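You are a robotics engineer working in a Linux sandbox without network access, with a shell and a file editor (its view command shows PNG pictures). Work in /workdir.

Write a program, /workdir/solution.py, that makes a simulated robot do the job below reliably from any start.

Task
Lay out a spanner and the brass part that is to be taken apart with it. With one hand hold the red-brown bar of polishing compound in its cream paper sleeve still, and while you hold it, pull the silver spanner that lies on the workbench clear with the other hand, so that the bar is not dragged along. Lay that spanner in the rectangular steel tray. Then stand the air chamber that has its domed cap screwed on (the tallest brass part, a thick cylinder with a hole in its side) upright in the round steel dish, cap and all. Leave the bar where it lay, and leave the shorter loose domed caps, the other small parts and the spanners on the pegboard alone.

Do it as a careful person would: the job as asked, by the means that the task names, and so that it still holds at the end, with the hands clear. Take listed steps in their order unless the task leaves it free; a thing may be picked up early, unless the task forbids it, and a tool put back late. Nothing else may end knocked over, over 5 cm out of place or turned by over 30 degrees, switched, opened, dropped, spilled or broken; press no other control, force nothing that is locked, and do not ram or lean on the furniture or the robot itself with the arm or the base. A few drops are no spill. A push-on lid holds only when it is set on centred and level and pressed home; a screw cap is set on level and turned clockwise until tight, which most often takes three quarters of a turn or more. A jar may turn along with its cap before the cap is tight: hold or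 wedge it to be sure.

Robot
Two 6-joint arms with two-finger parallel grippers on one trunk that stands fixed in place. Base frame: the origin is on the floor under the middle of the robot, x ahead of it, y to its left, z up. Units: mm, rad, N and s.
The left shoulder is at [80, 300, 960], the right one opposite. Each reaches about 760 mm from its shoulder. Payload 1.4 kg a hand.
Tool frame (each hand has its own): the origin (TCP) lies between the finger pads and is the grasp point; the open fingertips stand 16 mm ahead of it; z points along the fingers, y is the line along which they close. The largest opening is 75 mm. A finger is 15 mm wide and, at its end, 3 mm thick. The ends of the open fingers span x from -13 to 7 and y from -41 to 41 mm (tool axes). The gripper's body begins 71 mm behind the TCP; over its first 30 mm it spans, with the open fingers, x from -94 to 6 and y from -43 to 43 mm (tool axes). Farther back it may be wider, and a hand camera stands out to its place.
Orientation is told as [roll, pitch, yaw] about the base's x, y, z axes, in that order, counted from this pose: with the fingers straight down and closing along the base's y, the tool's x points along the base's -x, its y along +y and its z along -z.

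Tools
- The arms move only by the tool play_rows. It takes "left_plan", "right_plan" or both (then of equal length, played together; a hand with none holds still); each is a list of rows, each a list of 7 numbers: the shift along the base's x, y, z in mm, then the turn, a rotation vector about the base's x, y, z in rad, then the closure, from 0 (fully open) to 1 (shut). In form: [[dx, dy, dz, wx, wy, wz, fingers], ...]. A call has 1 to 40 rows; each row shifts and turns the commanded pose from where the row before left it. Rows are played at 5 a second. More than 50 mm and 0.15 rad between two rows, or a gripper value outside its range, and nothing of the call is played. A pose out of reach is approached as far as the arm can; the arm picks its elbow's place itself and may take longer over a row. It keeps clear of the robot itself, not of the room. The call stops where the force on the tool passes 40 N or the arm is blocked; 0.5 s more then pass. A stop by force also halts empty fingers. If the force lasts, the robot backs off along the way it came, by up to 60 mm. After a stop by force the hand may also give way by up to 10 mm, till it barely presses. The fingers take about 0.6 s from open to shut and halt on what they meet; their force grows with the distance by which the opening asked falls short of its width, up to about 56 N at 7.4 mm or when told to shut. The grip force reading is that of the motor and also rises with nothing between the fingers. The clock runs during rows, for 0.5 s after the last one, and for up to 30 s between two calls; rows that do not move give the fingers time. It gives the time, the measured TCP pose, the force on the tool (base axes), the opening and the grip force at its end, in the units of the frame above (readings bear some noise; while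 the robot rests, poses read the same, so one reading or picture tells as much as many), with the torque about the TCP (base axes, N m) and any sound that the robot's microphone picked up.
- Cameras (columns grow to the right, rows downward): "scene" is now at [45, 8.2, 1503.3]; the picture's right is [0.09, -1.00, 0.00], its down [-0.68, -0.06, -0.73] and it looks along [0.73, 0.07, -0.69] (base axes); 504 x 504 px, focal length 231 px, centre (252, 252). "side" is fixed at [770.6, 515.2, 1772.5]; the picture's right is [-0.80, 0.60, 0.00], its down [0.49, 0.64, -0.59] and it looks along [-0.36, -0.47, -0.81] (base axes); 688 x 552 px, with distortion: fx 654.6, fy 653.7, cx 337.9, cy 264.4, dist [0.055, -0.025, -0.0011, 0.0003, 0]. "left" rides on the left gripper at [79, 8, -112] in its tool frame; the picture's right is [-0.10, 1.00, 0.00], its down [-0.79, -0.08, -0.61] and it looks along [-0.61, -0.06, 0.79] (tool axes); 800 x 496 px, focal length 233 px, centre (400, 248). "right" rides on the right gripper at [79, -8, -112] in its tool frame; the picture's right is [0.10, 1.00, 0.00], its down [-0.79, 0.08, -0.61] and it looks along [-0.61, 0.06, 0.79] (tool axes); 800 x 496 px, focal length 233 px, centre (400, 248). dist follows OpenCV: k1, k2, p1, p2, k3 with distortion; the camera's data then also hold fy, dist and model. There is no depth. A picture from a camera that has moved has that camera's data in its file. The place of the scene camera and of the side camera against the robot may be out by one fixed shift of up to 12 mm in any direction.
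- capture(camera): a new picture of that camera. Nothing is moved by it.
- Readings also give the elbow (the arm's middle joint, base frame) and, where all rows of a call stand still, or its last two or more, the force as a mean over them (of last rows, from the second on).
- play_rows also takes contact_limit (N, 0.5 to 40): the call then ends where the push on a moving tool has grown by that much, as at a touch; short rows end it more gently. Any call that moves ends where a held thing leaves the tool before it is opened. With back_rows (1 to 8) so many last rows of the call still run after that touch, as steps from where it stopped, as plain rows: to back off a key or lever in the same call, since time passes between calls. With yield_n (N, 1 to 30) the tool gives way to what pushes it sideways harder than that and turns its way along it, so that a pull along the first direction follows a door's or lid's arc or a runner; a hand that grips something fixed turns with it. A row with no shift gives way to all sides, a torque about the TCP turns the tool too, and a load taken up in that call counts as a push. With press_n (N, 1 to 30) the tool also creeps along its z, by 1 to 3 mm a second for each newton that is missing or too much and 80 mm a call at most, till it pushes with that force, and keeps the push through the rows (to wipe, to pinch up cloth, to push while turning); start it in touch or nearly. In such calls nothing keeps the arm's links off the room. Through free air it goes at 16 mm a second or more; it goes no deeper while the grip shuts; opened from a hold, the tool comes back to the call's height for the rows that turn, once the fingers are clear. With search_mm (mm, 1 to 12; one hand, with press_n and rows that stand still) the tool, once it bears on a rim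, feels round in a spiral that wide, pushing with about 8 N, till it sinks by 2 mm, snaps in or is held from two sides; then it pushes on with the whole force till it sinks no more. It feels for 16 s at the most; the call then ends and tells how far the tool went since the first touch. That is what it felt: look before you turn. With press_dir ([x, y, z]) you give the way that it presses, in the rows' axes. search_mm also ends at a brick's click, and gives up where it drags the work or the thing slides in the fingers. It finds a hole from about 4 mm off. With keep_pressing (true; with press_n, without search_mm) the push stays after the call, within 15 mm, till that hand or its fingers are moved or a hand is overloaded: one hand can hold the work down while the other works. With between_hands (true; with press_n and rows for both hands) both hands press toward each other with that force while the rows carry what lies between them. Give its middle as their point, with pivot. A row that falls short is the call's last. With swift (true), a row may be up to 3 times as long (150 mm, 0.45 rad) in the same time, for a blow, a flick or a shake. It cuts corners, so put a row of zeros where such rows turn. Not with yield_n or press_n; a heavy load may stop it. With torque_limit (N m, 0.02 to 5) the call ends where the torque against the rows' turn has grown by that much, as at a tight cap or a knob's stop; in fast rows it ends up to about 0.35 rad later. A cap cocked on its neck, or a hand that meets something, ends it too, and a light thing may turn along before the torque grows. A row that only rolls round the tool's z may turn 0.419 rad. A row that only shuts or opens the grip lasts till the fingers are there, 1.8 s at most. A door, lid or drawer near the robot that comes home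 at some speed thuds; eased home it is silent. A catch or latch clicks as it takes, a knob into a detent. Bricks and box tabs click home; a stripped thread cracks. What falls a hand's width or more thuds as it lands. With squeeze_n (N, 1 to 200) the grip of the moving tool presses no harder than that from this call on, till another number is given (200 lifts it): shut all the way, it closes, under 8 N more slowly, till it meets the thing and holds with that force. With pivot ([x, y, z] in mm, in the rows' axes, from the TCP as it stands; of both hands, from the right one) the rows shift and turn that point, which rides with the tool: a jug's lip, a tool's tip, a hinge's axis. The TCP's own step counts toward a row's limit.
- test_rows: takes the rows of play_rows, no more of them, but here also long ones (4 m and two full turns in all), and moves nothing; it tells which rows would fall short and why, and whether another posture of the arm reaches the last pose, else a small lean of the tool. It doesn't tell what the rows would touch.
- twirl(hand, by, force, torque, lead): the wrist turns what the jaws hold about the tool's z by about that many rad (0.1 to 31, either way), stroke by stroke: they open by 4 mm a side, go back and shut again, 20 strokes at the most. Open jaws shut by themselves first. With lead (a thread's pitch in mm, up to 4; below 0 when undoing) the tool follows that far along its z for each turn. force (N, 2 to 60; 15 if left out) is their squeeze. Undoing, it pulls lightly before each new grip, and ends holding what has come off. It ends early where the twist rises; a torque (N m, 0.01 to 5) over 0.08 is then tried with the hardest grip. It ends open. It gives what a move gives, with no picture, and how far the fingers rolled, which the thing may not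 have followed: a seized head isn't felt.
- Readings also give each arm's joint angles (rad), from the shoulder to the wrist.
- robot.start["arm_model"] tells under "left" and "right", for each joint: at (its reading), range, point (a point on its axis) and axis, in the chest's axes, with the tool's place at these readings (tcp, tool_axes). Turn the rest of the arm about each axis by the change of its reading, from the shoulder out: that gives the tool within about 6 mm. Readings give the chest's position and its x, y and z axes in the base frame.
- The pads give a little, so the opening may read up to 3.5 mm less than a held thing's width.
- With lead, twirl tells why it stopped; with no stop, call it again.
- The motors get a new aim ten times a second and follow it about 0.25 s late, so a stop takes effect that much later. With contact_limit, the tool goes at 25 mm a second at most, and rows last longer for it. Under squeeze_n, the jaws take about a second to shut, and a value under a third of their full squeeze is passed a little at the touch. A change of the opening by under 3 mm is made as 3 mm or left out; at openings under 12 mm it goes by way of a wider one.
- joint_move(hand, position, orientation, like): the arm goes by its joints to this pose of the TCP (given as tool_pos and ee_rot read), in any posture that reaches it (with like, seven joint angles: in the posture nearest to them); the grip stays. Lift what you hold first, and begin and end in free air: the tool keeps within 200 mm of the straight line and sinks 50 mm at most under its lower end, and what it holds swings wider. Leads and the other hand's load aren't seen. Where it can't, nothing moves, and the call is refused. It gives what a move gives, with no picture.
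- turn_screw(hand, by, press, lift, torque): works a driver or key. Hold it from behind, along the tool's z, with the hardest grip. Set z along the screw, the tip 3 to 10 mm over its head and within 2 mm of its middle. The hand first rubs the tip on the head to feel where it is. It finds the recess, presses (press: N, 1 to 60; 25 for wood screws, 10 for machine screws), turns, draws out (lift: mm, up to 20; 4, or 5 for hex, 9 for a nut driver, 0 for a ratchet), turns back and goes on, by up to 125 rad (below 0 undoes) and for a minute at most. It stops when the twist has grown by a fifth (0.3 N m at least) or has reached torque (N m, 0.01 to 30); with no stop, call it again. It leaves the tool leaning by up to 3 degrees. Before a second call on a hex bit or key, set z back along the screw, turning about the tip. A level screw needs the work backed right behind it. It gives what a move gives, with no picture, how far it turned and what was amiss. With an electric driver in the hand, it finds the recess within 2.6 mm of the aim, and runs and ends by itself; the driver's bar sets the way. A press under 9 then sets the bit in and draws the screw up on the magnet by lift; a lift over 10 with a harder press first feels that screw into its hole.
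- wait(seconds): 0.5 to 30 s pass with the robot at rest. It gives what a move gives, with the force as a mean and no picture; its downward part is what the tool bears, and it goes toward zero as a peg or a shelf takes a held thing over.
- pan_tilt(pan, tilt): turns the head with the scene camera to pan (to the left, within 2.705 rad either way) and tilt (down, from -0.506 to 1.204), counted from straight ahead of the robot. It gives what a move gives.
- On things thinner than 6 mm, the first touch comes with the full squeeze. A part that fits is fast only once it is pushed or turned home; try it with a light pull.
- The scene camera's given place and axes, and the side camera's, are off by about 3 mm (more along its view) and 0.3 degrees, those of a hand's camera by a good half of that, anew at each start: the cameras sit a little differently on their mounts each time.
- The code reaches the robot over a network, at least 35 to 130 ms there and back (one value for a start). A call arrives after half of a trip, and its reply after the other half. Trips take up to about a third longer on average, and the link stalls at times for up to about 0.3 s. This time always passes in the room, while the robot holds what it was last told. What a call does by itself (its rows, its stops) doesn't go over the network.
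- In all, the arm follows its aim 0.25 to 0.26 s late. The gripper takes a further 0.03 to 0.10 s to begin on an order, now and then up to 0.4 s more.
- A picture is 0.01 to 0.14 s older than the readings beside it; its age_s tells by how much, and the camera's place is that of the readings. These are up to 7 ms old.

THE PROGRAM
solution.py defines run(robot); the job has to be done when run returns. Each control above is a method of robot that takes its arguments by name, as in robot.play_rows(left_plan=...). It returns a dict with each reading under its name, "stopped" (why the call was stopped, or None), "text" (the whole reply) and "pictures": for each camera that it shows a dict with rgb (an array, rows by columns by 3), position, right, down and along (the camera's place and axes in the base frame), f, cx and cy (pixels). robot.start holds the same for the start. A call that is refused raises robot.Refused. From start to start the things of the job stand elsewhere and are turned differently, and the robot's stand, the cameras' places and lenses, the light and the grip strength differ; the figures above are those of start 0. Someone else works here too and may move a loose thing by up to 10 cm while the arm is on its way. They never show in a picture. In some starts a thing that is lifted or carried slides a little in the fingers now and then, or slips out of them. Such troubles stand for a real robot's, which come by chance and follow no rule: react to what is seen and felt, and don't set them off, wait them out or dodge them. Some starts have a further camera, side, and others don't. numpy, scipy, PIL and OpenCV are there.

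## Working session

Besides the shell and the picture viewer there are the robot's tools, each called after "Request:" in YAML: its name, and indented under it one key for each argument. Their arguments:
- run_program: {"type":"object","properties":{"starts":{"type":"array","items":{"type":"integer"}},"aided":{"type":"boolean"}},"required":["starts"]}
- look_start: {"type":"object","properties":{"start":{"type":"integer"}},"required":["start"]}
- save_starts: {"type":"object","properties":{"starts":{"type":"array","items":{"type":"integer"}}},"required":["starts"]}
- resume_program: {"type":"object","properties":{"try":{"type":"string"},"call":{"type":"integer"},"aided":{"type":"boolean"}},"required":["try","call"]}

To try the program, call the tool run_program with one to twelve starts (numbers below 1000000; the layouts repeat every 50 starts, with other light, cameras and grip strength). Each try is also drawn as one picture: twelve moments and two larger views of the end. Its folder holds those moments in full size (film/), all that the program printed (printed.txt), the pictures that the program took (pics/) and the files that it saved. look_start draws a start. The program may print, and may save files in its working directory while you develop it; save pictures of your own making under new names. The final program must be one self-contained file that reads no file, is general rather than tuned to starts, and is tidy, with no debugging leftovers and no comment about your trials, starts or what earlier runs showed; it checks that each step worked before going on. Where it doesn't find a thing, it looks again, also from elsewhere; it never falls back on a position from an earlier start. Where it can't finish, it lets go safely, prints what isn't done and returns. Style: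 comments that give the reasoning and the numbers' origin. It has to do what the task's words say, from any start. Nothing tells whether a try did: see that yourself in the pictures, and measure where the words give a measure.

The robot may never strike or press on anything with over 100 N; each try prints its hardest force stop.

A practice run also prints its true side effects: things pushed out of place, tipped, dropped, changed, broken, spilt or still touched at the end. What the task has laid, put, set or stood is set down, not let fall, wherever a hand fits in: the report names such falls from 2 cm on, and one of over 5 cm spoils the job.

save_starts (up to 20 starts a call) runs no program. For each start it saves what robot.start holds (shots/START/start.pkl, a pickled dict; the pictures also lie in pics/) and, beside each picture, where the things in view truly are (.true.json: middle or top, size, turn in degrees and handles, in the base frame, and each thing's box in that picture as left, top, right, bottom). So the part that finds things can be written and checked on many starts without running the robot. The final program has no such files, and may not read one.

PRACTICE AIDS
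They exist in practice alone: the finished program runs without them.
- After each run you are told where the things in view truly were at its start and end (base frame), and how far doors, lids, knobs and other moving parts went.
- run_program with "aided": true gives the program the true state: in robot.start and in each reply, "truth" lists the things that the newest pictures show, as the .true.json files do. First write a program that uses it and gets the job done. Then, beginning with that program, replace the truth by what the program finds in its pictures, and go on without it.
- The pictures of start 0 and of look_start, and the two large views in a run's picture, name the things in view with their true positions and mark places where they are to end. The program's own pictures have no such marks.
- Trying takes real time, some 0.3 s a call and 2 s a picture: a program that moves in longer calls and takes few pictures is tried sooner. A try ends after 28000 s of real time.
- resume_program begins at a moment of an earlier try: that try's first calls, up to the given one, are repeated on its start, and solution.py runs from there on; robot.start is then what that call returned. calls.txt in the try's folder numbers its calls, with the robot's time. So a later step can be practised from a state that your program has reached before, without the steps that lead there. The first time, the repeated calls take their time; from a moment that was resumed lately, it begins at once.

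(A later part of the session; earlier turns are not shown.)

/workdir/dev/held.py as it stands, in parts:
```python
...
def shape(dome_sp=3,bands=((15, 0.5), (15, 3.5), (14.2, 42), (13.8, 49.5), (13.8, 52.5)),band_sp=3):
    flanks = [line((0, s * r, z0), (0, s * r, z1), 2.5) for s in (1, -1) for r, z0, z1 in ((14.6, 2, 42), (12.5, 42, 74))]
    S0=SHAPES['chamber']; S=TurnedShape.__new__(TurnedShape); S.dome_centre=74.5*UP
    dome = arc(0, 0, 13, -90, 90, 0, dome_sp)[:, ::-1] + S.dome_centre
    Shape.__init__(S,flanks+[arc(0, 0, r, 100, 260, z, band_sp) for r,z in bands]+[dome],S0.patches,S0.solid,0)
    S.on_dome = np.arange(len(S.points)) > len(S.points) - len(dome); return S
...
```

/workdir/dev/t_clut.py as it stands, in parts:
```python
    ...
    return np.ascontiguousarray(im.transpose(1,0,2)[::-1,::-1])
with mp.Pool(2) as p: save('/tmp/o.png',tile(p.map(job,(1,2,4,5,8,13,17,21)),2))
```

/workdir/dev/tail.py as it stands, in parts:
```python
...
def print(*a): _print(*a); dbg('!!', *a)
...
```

Request:
run_program:
  starts: [45,46,47,48,49]

```text
start 45: the program ran to its end; ended at 268 s after 149 calls; force stops 0; side effects: none; picture: runs/042_start45/film.png
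truly, at the start (base frame, mm): bar of polishing compound middle [538.0, 63.0, 893.0], turned 88.0 degrees; 13 mm spanner middle [629.0, -65.0, 884.0], turned -14.0 degrees; parts tray top [547.0, -263.0, 884.0], turned 114.0 degrees; air chamber middle [600.0, 190.0, 901.0], turned -90.0 degrees; dish top [527.0, 336.0, 894.0], turned -126.0 degrees; steel parts dish middle [527.0, 336.0, 901.0], turned -126.0 degrees; steel parts tray middle [547.0, -263.0, 891.0], turned 114.0 degrees; domed cap middle [600.0, 190.0, 942.0], turned -90.0 degrees; threaded pipe nipple middle [688.0, 248.0, 886.0], turned -77.0 degrees; threaded pipe nipple middle [693.0, 236.0, 886.0], turned -77.0 degrees; threaded pipe nipple middle [699.0, 224.0, 886.0], turned -77.0 degrees; threaded pipe nipple middle [702.0, 210.0, 886.0], turned -81.0 degrees; threaded pipe nipple middle [703.0, 197.0, 886.0], turned -81.0 degrees; tin of wax middle [680.0, -470.0, 891.0], turned -90.0 degrees; lid of the wax tin middle [680.0, -470.0, 900.0], turned -90.0 degrees; threaded pipe nipple middle [709.0, 185.0, 886.0], turned -79.0 degrees
truly, at the end (base frame, mm): bar of polishing compound middle [537.0, 61.0, 893.0], turned 88.0 degrees; 13 mm spanner middle [549.0, -263.0, 888.0], turned -36.0 degrees; parts tray top [549.0, -265.0, 884.0], turned 114.0 degrees; air chamber middle [533.0, 336.0, 915.0], turned -166.0 degrees; dish top [527.0, 336.0, 894.0], turned -126.0 degrees; domed cap middle [533.0, 336.0, 956.0], turned -166.0 degrees; steel parts dish middle [527.0, 336.0, 901.0], turned -126.0 degrees; steel parts tray middle [549.0, -265.0, 891.0], turned 114.0 degrees; clamp ram middle [740.0, -280.0, 1050.0], slid to 0.0 (shut 0.0, open 32.0); hand pump middle [730.0, -380.0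, 1003.0], slid to -0.0 (shut 0.0, open 40.0); clamp lever middle [760.0, -258.0, 1090.0], turned to 0.0 degrees (shut 0.0, open 90.0); sealing pad middle [740.0, -280.0, 983.0], slid to -0.0 (shut 0.0, open 13.0); threaded pipe nipple middle [688.0, 248.0, 886.0], turned -77.0 degrees; vent button middle [720.0, -335.0, 912.0], slid to -0.0 (shut 0.0, open 4.0); threaded pipe nipple middle [693.0, 236.0, 886.0], turned -77.0 degrees; threaded pipe nipple middle [699.0, 224.0, 886.0], turned -77.0 degrees
truly, parts that move: vent button slides from 0 (shut) to 4 (open) mm: -0 at the start, -0 to -0 on the way, -0 at the end; parts scale tare button slides from 0 (shut) to 2 (open) mm: -0 at the start, -0 to -0 on the way, -0 at the end; sealing pad slides from 0 (shut) to 13 (open) mm: -0 at the start, -0 to -0 on the way, -0 at the end; hand pump slides from 0 (shut) to 40 (open) mm: -0 at the start, -0 to -0 on the way, -0 at the end; clamp ram slides from 0 (shut) to 32 (open) mm: 0 at the start, 0 to 0 on the way, 0 at the end; clamp lever turns from 0 (shut) to 90 (open) degrees: 0 at the start, 0 to 0 on the way, 0 at the end
Trying again: the spanner first had to be raked within reach.
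Trying again: the fingers missed the spanner.
Done: the spanner lies in the tray and the chamber stands in the dish.

start 46: the program ran to its end; ended at 178 s after 109 calls; force stops 0; side effects: none; picture: runs/042_start46/film.png
truly, at the start (base frame, mm): bar of polishing compound middle [446.0, 61.0, 893.0], turned 163.0 degrees; 13 mm spanner middle [520.0, -53.0, 884.0], turned 7.0 degrees; parts tray top [506.0, -284.0, 884.0], turned 159.0 degrees; air chamber middle [500.0, 140.0, 901.0], turned -90.0 degrees; dish top [451.0, 287.0, 894.0], turned -161.0 degrees; steel parts dish middle [451.0, 287.0, 901.0], turned -161.0 degrees; domed cap middle [500.0, 140.0, 942.0], turned -90.0 degrees; threaded pipe nipple middle [588.0, 198.0, 886.0], turned -77.0 degrees; threaded pipe nipple middle [593.0, 186.0, 886.0], turned -77.0 degrees; threaded pipe nipple middle [599.0, 174.0, 886.0], turned -77.0 degrees; steel parts tray middle [506.0, -284.0, 891.0], turned 159.0 degrees; threaded pipe nipple middle [602.0, 160.0, 886.0], turned -81.0 degrees; threaded pipe nipple middle [603.0, 147.0, 886.0], turned -81.0 degrees; threaded pipe nipple middle [629.0, 214.0, 886.0], turned -73.0 degrees; lid of the wax tin middle [580.0, -520.0, 900.0], turned -90.0 degrees; threaded pipe nipple middle [609.0, 135.0, 886.0], turned -79.0 degrees
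truly, at the end (base frame, mm): bar of polishing compound middle [446.0, 59.0, 893.0], turned 162.0 degrees; 13 mm spanner middle [507.0, -283.0, 888.0], turned -51.0 degrees; parts tray top [506.0, -284.0, 884.0], turned 159.0 degrees; air chamber middle [452.0, 284.0, 915.0], turned 44.0 degrees; dish top [451.0, 287.0, 894.0], turned -161.0 degrees; domed cap middle [452.0, 284.0, 956.0], turned 44.0 degrees; clamp ram middle [640.0, -330.0, 1050.0], slid to 0.0 (shut 0.0, open 32.0); steel parts dish middle [451.0, 287.0, 901.0], turned -161.0 degrees; clamp lever middle [660.0, -308.0, 1090.0], turned to 0.0 degrees (shut 0.0, open 90.0); steel parts tray middle [506.0, -284.0, 891.0], turned 159.0 degrees; sealing pad middle [640.0, -330.0, 983.0], slid to -0.0 (shut 0.0, open 13.0); hand pump middle [630.0, -430.0, 1003.0], slid to -0.0 (shut 0.0, open 40.0); vent button middle [620.0, -385.0, 912.0], slid to -0.0 (shut 0.0, open 4.0); threaded pipe nipple middle [588.0, 198.0, 886.0], turned -77.0 degrees; threaded pipe nipple middle [593.0, 186.0, 886.0], turned -77.0 degrees; threaded pipe nipple middle [599.0, 174.0, 886.0], turned -77.0 degrees
truly, parts that move: parts scale tare button slides from 0 (shut) to 2 (open) mm: -0 at the start, -0 to -0 on the way, -0 at the end; hand pump slides from 0 (shut) to 40 (open) mm: -0 at the start, -0 to -0 on the way, -0 at the end; vent button slides from 0 (shut) to 4 (open) mm: -0 at the start, -0 to -0 on the way, -0 at the end; clamp ram slides from 0 (shut) to 32 (open) mm: 0 at the start, 0 to 0 on the way, 0 at the end; sealing pad slides from 0 (shut) to 13 (open) mm: -0 at the start, -0 to -0 on the way, -0 at the end; bristles of the tube brush slides from 0 (shut) to 3 (open) mm: -0 at the start,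 -0 to -0 on the way, -0 at the end; clamp lever turns from 0 (shut) to 90 (open) degrees: 0 at the start, 0 to 0 on the way, 0 at the end
Done: the spanner lies in the tray and the chamber stands in the dish.

start 47: the program ran to its end; ended at 198 s after 108 calls; force stops 0; side effects: none; picture: runs/042_start47/film.png
truly, at the start (base frame, mm): bar of polishing compound middle [489.0, 198.0, 893.0], turned 150.0 degrees; 13 mm spanner middle [572.0, 73.0, 884.0], turned 9.0 degrees; parts tray top [490.0, -230.0, 884.0], turned 7.0 degrees; air chamber middle [550.0, 290.0, 901.0], turned -90.0 degrees; dish top [443.0, 459.0, 894.0], turned 94.0 degrees; steel parts tray middle [490.0, -230.0, 891.0], turned 7.0 degrees; steel parts dish middle [443.0, 459.0, 901.0], turned 94.0 degrees; domed cap middle [550.0, 290.0, 942.0], turned -90.0 degrees; tin of wax middle [630.0, -370.0, 891.0], turned -90.0 degrees; lid of the wax tin middle [630.0, -370.0, 900.0], turned -90.0 degrees; threaded pipe nipple middle [638.0, 348.0, 886.0], turned -77.0 degrees; threaded pipe nipple middle [643.0, 336.0, 886.0], turned -77.0 degrees; threaded pipe nipple middle [649.0, 324.0, 886.0], turned -77.0 degrees; threaded pipe nipple middle [652.0, 310.0, 886.0], turned -81.0 degrees; threaded pipe nipple middle [653.0, 297.0, 886.0], turned -81.0 degrees; threaded pipe nipple middle [659.0, 285.0, 886.0], turned -79.0 degrees
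truly, at the end (base frame, mm): bar of polishing compound middle [490.0, 196.0, 893.0], turned 151.0 degrees; 13 mm spanner middle [493.0, -231.0, 888.0], turned 38.0 degrees; parts tray top [492.0, -230.0, 884.0], turned 7.0 degrees; air chamber middle [448.0, 458.0, 915.0], turned -151.0 degrees; dish top [443.0, 459.0, 894.0], turned 94.0 degrees; domed cap middle [448.0, 458.0, 956.0], turned -151.0 degrees; steel parts tray middle [492.0, -230.0, 891.0], turned 7.0 degrees; steel parts dish middle [443.0, 459.0, 901.0], turned 94.0 degrees; hand pump middle [680.0, -280.0, 1003.0], slid to -0.0 (shut 0.0, open 40.0); clamp ram middle [690.0, -180.0, 1050.0], slid to 0.0 (shut 0.0, open 32.0); lid of the wax tin middle [630.0, -370.0, 900.0], turned -90.0 degrees; tin of wax middle [630.0, -370.0, 891.0], turned -90.0 degrees; threaded pipe nipple middle [638.0, 348.0, 886.0], turned -77.0 degrees; threaded pipe nipple middle [643.0, 336.0, 886.0], turned -77.0 degrees; sealing pad middle [690.0, -180.0, 983.0], slid to -0.0 (shut 0.0, open 13.0); threaded pipe nipple middle [649.0, 324.0, 886.0], turned -77.0 degrees
truly, parts that move: vent button slides from 0 (shut) to 4 (open) mm: -0 at the start, -0 to -0 on the way, -0 at the end; hand pump slides from 0 (shut) to 40 (open) mm: -0 at the start, -0 to -0 on the way, -0 at the end; sealing pad slides from 0 (shut) to 13 (open) mm: -0 at the start, -0 to -0 on the way, -0 at the end; clamp ram slides from 0 (shut) to 32 (open) mm: 0 at the start, 0 to 0 on the way, 0 at the end; bristles of the tube brush slides from 0 (shut) to 3 (open) mm: -0 at the start, -0 to -0 on the way, -0 at the end; clamp lever turns from 0 (shut) to 90 (open) degrees: 0 at the start, 0 to 0 on the way, 0 at the end
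Done: the spanner lies in the tray and the chamber stands in the dish.

start 48: the program ran to its end; ended at 468 s after 243 calls; force stops 0; side effects: none; picture: runs/042_start48/film.png
truly, at the start (base frame, mm): bar of polishing compound middle [694.0, -146.0, 893.0], turned 167.0 degrees; 13 mm spanner middle [469.0, -146.0, 884.0], turned 85.0 degrees; parts tray top [642.0, -286.0, 884.0], turned 166.0 degrees; air chamber middle [650.0, 90.0, 901.0], turned -90.0 degrees; dish top [565.0, 252.0, 894.0], turned -2.0 degrees; steel parts dish middle [565.0, 252.0, 901.0], turned -2.0 degrees; steel parts tray middle [642.0, -286.0, 891.0], turned 166.0 degrees; domed cap middle [650.0, 90.0, 942.0], turned -90.0 degrees; threaded pipe nipple middle [738.0, 148.0, 886.0], turned -77.0 degrees; threaded pipe nipple middle [743.0, 136.0, 886.0], turned -77.0 degrees; threaded pipe nipple middle [749.0, 124.0, 886.0], turned -77.0 degrees; vent button middle [770.0, -435.0, 912.0], slid to -0.0 (shut 0.0, open 4.0); threaded pipe nipple middle [752.0, 110.0, 886.0], turned -81.0 degrees; threaded pipe nipple middle [779.0, 164.0, 886.0], turned -73.0 degrees; threaded pipe nipple middle [753.0, 97.0, 886.0], turned -81.0 degrees; sealing pad middle [790.0, -380.0, 983.0], slid to -0.0 (shut 0.0, open 13.0)
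truly, at the end (base frame, mm): bar of polishing compound middle [706.0, -139.0, 893.0], turned 169.0 degrees; 13 mm spanner middle [642.0, -288.0, 888.0], turned 16.0 degrees; parts tray top [642.0, -286.0, 884.0], turned 166.0 degrees; air chamber middle [571.0, 253.0, 915.0], turned -27.0 degrees; dish top [565.0, 252.0, 894.0], turned -2.0 degrees; domed cap middle [571.0, 253.0, 956.0], turned -27.0 degrees; steel parts dish middle [565.0, 252.0, 901.0], turned -2.0 degrees; steel parts tray middle [642.0, -286.0, 891.0], turned 166.0 degrees; clamp ram middle [790.0, -380.0, 1050.0], slid to 0.0 (shut 0.0, open 32.0); clamp lever middle [810.0, -358.0, 1090.0], turned to 0.0 degrees (shut 0.0, open 90.0); sealing pad middle [790.0, -380.0, 983.0], slid to -0.0 (shut 0.0, open 13.0); threaded pipe nipple middle [738.0, 148.0, 886.0], turned -77.0 degrees; hand pump middle [780.0, -480.0, 1003.0], slid to -0.0 (shut 0.0, open 40.0); threaded pipe nipple middle [743.0, 136.0, 886.0], turned -77.0 degrees; vent button middle [770.0, -435.0, 912.0], slid to -0.0 (shut 0.0, open 4.0); threaded pipe nipple middle [749.0, 124.0, 886.0], turned -77.0 degrees
truly, parts that move: vent button slides from 0 (shut) to 4 (open) mm: -0 at the start, -0 to -0 on the way, -0 at the end; sealing pad slides from 0 (shut) to 13 (open) mm: -0 at the start, -0 to -0 on the way, -0 at the end; parts scale tare button slides from 0 (shut) to 2 (open) mm: -0 at the start, -0 to -0 on the way, -0 at the end; clamp ram slides from 0 (shut) to 32 (open) mm: 0 at the start, 0 to 0 on the way, 0 at the end; hand pump slides from 0 (shut) to 40 (open) mm: -0 at the start, -0 to -0 on the way, -0 at the end; clamp lever turns from 0 (shut) to 90 (open) degrees: 0 at the start, 0 to 0 on the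 way, 0 at the end; gauge needle turns from 0 (shut) to 275 (open) degrees: -0 at the start, -0 to -0 on the way, -0 at the end
Trying again: the spanner has moved.
Trying again: there is no grip that would bring the spanner to the tray.
Trying again: the spanner has not come to rest.
Trying again: the spanner has slipped out.
Done: the spanner lies in the tray and the chamber stands in the dish.

start 49: the program ran to its end; ended at 216 s after 136 calls; force stops 0; side effects: none; picture: runs/042_start49/film.png
truly, at the start (base frame, mm): bar of polishing compound middle [563.0, 11.0, 893.0], turned 92.0 degrees; 13 mm spanner middle [503.0, -183.0, 884.0], turned 173.0 degrees; parts tray top [475.0, -364.0, 884.0], turned -105.0 degrees; air chamber middle [550.0, 190.0, 901.0], turned -90.0 degrees; dish top [484.0, 297.0, 894.0], turned 178.0 degrees; steel parts dish middle [484.0, 297.0, 901.0], turned 178.0 degrees; steel parts tray middle [475.0, -364.0, 891.0], turned -105.0 degrees; domed cap middle [550.0, 190.0, 942.0], turned -90.0 degrees; threaded pipe nipple middle [638.0, 248.0, 886.0], turned -77.0 degrees; threaded pipe nipple middle [643.0, 236.0, 886.0], turned -77.0 degrees; threaded pipe nipple middle [649.0, 224.0, 886.0], turned -77.0 degrees; threaded pipe nipple middle [652.0, 210.0, 886.0], turned -81.0 degrees; threaded pipe nipple middle [653.0, 197.0, 886.0], turned -81.0 degrees; tin of wax middle [630.0, -470.0, 891.0], turned -90.0 degrees; lid of the wax tin middle [630.0, -470.0, 900.0], turned -90.0 degrees; vent button middle [670.0, -335.0, 912.0], slid to -0.0 (shut 0.0, open 4.0)
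truly, at the end (base frame, mm): bar of polishing compound middle [566.0, 9.0, 893.0], turned 90.0 degrees; 13 mm spanner middle [475.0, -365.0, 888.0], turned 105.0 degrees; parts tray top [475.0, -364.0, 884.0], turned -105.0 degrees; air chamber middle [488.0, 298.0, 915.0], turned 0.0 degrees; dish top [484.0, 297.0, 894.0], turned 178.0 degrees; domed cap middle [488.0, 298.0, 956.0], turned 0.0 degrees; steel parts dish middle [484.0, 297.0, 901.0], turned 178.0 degrees; steel parts tray middle [475.0, -364.0, 891.0], turned -105.0 degrees; clamp ram middle [690.0, -280.0, 1050.0], slid to 0.0 (shut 0.0, open 32.0); hand pump middle [680.0, -380.0, 1003.0], slid to -0.0 (shut 0.0, open 40.0); clamp lever middle [710.0, -258.0, 1090.0], turned to 0.0 degrees (shut 0.0, open 90.0); sealing pad middle [690.0, -280.0, 983.0], slid to -0.0 (shut 0.0, open 13.0); threaded pipe nipple middle [638.0, 248.0, 886.0], turned -77.0 degrees; threaded pipe nipple middle [643.0, 236.0, 886.0], turned -77.0 degrees; threaded pipe nipple middle [649.0, 224.0, 886.0], turned -77.0 degrees; vent button middle [670.0, -335.0, 912.0], slid to -0.0 (shut 0.0, open 4.0)
truly, parts that move: vent button slides from 0 (shut) to 4 (open) mm: -0 at the start, -0 to -0 on the way, -0 at the end; hand pump slides from 0 (shut) to 40 (open) mm: -0 at the start, -0 to -0 on the way, -0 at the end; clamp ram slides from 0 (shut) to 32 (open) mm: 0 at the start, 0 to 0 on the way, 0 at the end; clamp lever turns from 0 (shut) to 90 (open) degrees: 0 at the start, 0 to 0 on the way, 0 at the end; sealing pad slides from 0 (shut) to 13 (open) mm: -0 at the start, -0 to -0 on the way, -0 at the end
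Trying again: the spanner has slipped out.
Done: the spanner lies in the tray and the chamber stands in the dish.
```

```bash
cd /workdir/runs; ls 041_start40/film | tr '\n' ' '; ls 042_start48/pics | grep -v json | tr '\n' ' '; python - <<'E'
import cv2,glob,numpy as np
rows=[]
for d in sorted(glob.glob('04[12]_start4*')):
    fs=sorted(f for f in glob.glob(d+'/film/*.png') if cv2.imread(f).shape[:2]==(504,504))
    ims=[cv2.resize(cv2.imread(f)[270:490,10:500],None,fx=.75,fy=.75,interpolation=cv2.INTER_AREA) for f in (fs[3],fs[4],fs[5],fs[-1])]
    cv2.putText(ims[0],d[-2:],(5,20),0,.7,(0,255,255),2); rows.append(np.hstack(ims))
cv2.imwrite('/tmp/o.png',np.vstack(rows))
E
```

```text
00_0s.png 01_9s.png 02_54s.png 03_66s.png 04_78s.png 05_93s.png 06_107s.png 07_131s.png 08_139s.png 09_155s.png 10_181s.png 11_199s.png 000_left.png 000_right.png 000_scene.png 000_side.png 007_scene.png 011_left.png 012_right.png 016_right.png 021_right.png 034_left.png 040_left.png 048_scene.png 049_left.png 056_scene.png 057_left.png 058_right.png 062_right.png 069_right.png 081_left.png 086_left.png 104_left.png 108_left.png 112_left.png 121_left.png 125_scene.png 126_left.png 127_left.png 130_left.png 135_left.png 145_left.png 149_left.png 158_right.png 164_right.png 174_right.png 181_scene.png 182_left.png 183_right.png 187_right.png 192_right.png 204_right.png 207_right.png 210_right.png 220_right.png 225_right.png 227_scene.png 228_left.png 229_right.png 232_left.png 238_left.png 249_left.png 251_left.png 253_left.png 256_left.png 267_left.png 272_left.png Traceback (most recent call last):
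  File "<stdin>", line 5, in <module>
IndexError: list index out of range
```

View /tmp/o.png

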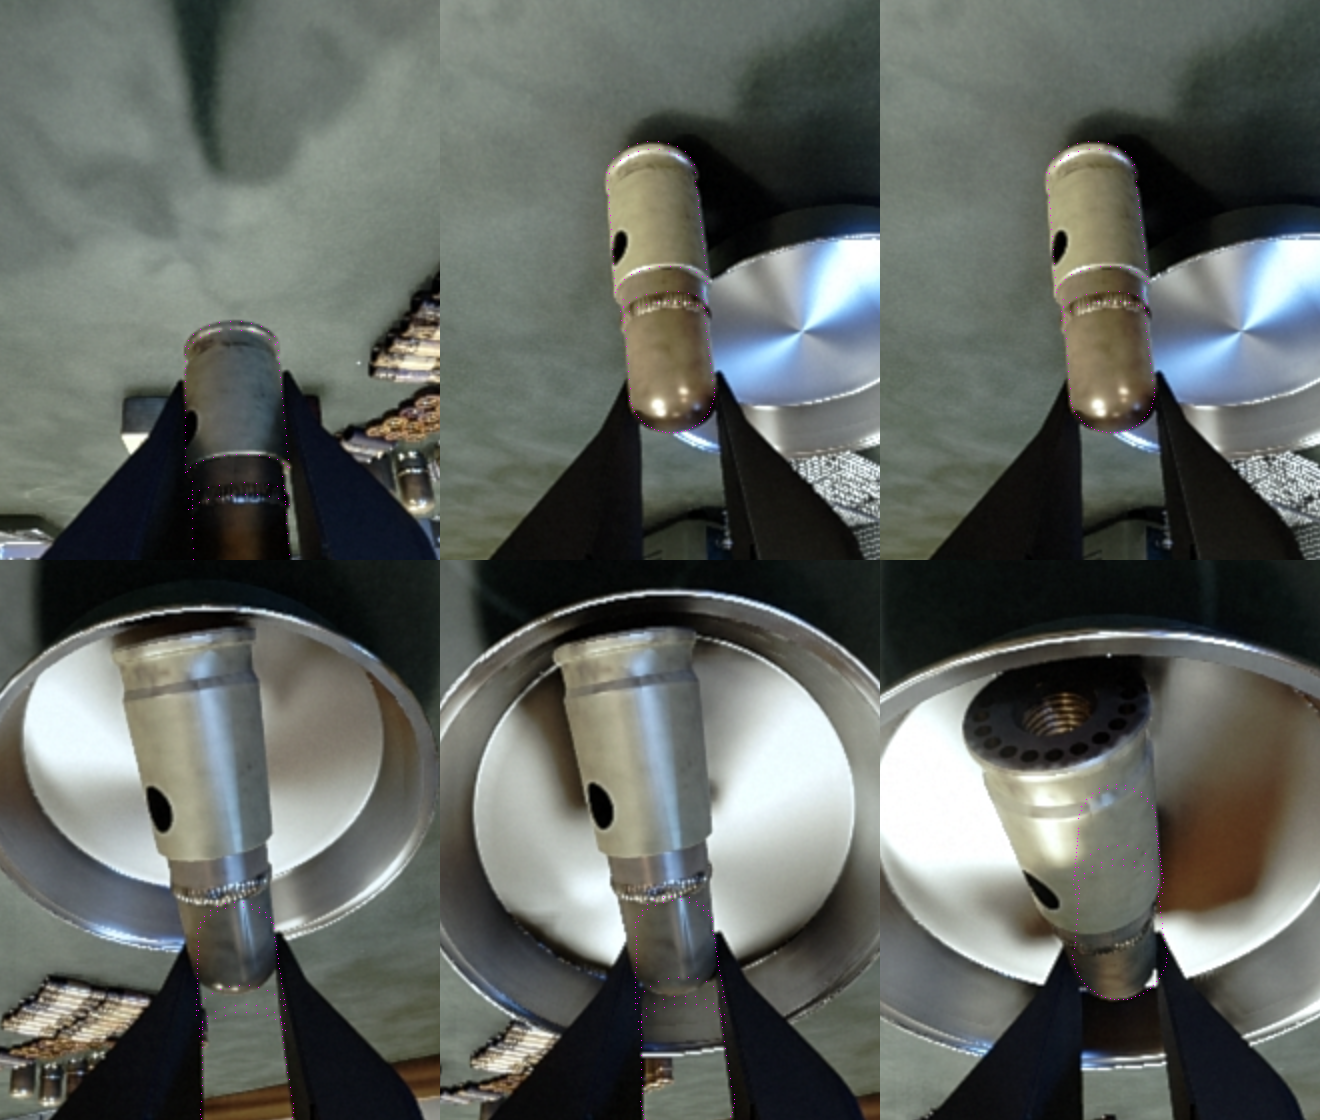

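```bash
cd /workdir/runs
python - <<'E'
import cv2,glob,numpy as np
rows=[]
for d in sorted(glob.glob('04[12]_start4*')):
    fs=sorted(glob.glob(d+'/film/*.png'))
    ims=[cv2.resize(cv2.resize(cv2.imread(f),(504,504))[270:490,10:500],None,fx=.75,fy=.75,interpolation=cv2.INTER_AREA) for f in (fs[3],fs[4],fs[5],fs[-1])]
    cv2.putText(ims[0],d[-2:],(5,20),0,.7,(0,255,255),2); rows.append(np.hstack(ims))
cv2.imwrite('/tmp/ten.png',np.vstack(rows))
E
cmp ../solution.py 042_start49/solution.py && echo same
```

```text
same
```

View /tmp/ten.png

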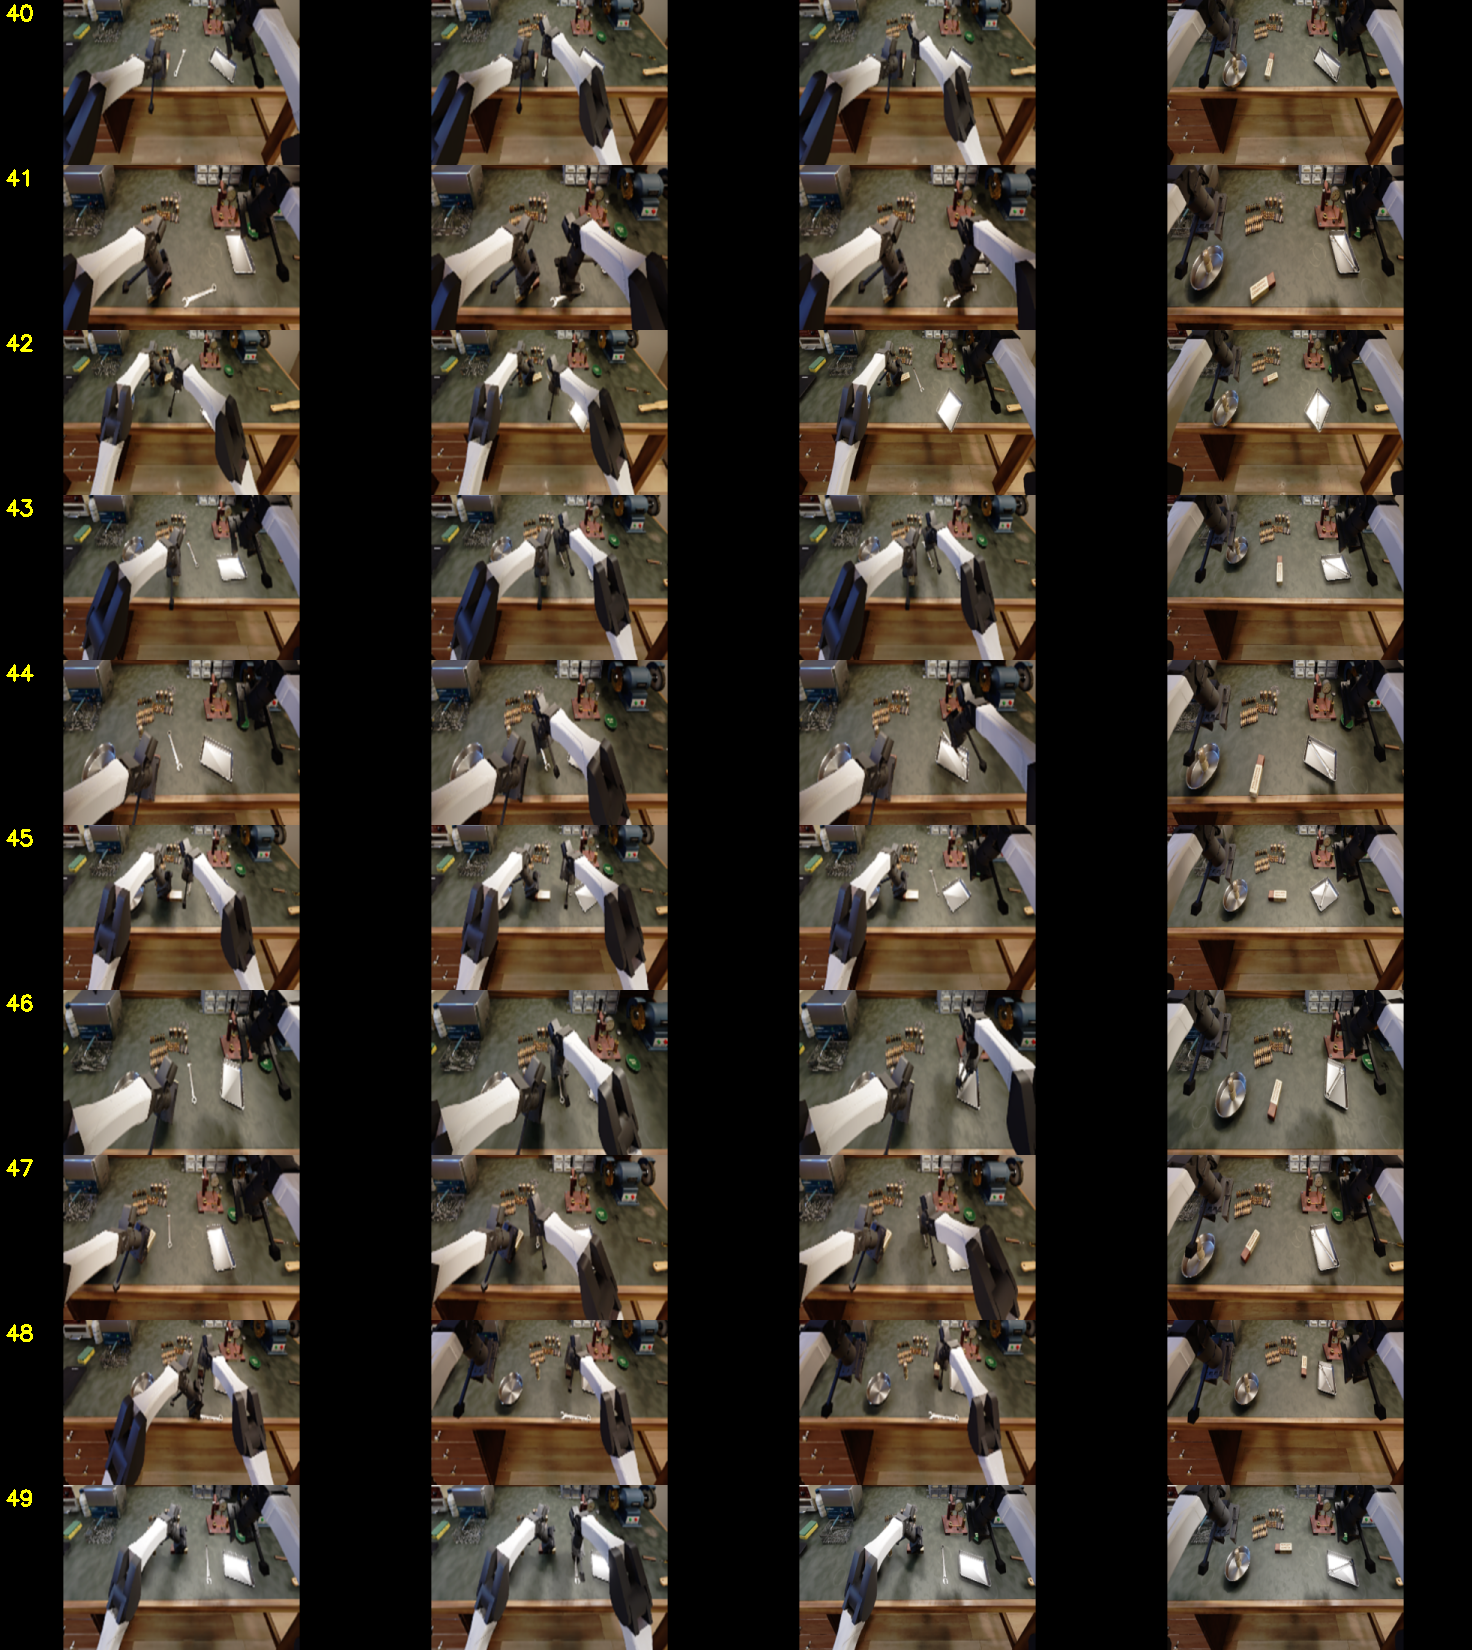

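```bash
cd /workdir && md5sum solution.py /tmp/final_v3.py; wc -l solution.py; python3 -c "import ast;ast.parse(open('solution.py').read());print('parses')"; echo '--- imports'; grep -nE '^\s*(import|from) ' solution.py; echo '--- file access / aids / leftovers'; grep -nE 'open\(|pickle|imwrite|imread|np\.load|np\.save|truth|\.true|TODO|DEBUG' solution.py; echo '--- newest tries'; ls -dt */ | head; ls -dt */*/ | head -14
```

```text
4d6194e7a54aa42946f2553e6ebf24ac  solution.py
4d6194e7a54aa42946f2553e6ebf24ac  /tmp/final_v3.py
1823 solution.py
parses
--- imports
7:from collections import namedtuple
8:from contextlib import suppress
9:from copy import copy
10:from itertools import product
12:import cv2
13:import numpy as np
14:from scipy.interpolate import interp1d
15:from scipy.spatial import cKDTree
16:from scipy.spatial.distance import cdist
17:from scipy.spatial.transform import Rotation
--- file access / aids / leftovers
--- newest tries
runs/
__pycache__/
dev/
src/
shots/
pics/
start0/
runs/042_start48/
runs/042_start45/
runs/042_start49/
runs/042_start47/
runs/042_start46/
runs/041_start42/
runs/041_start40/
runs/041_start44/
runs/041_start43/
runs/041_start41/
runs/040_start411/
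runs/040_start431/
runs/040_start418/
runs/040_start426/
```

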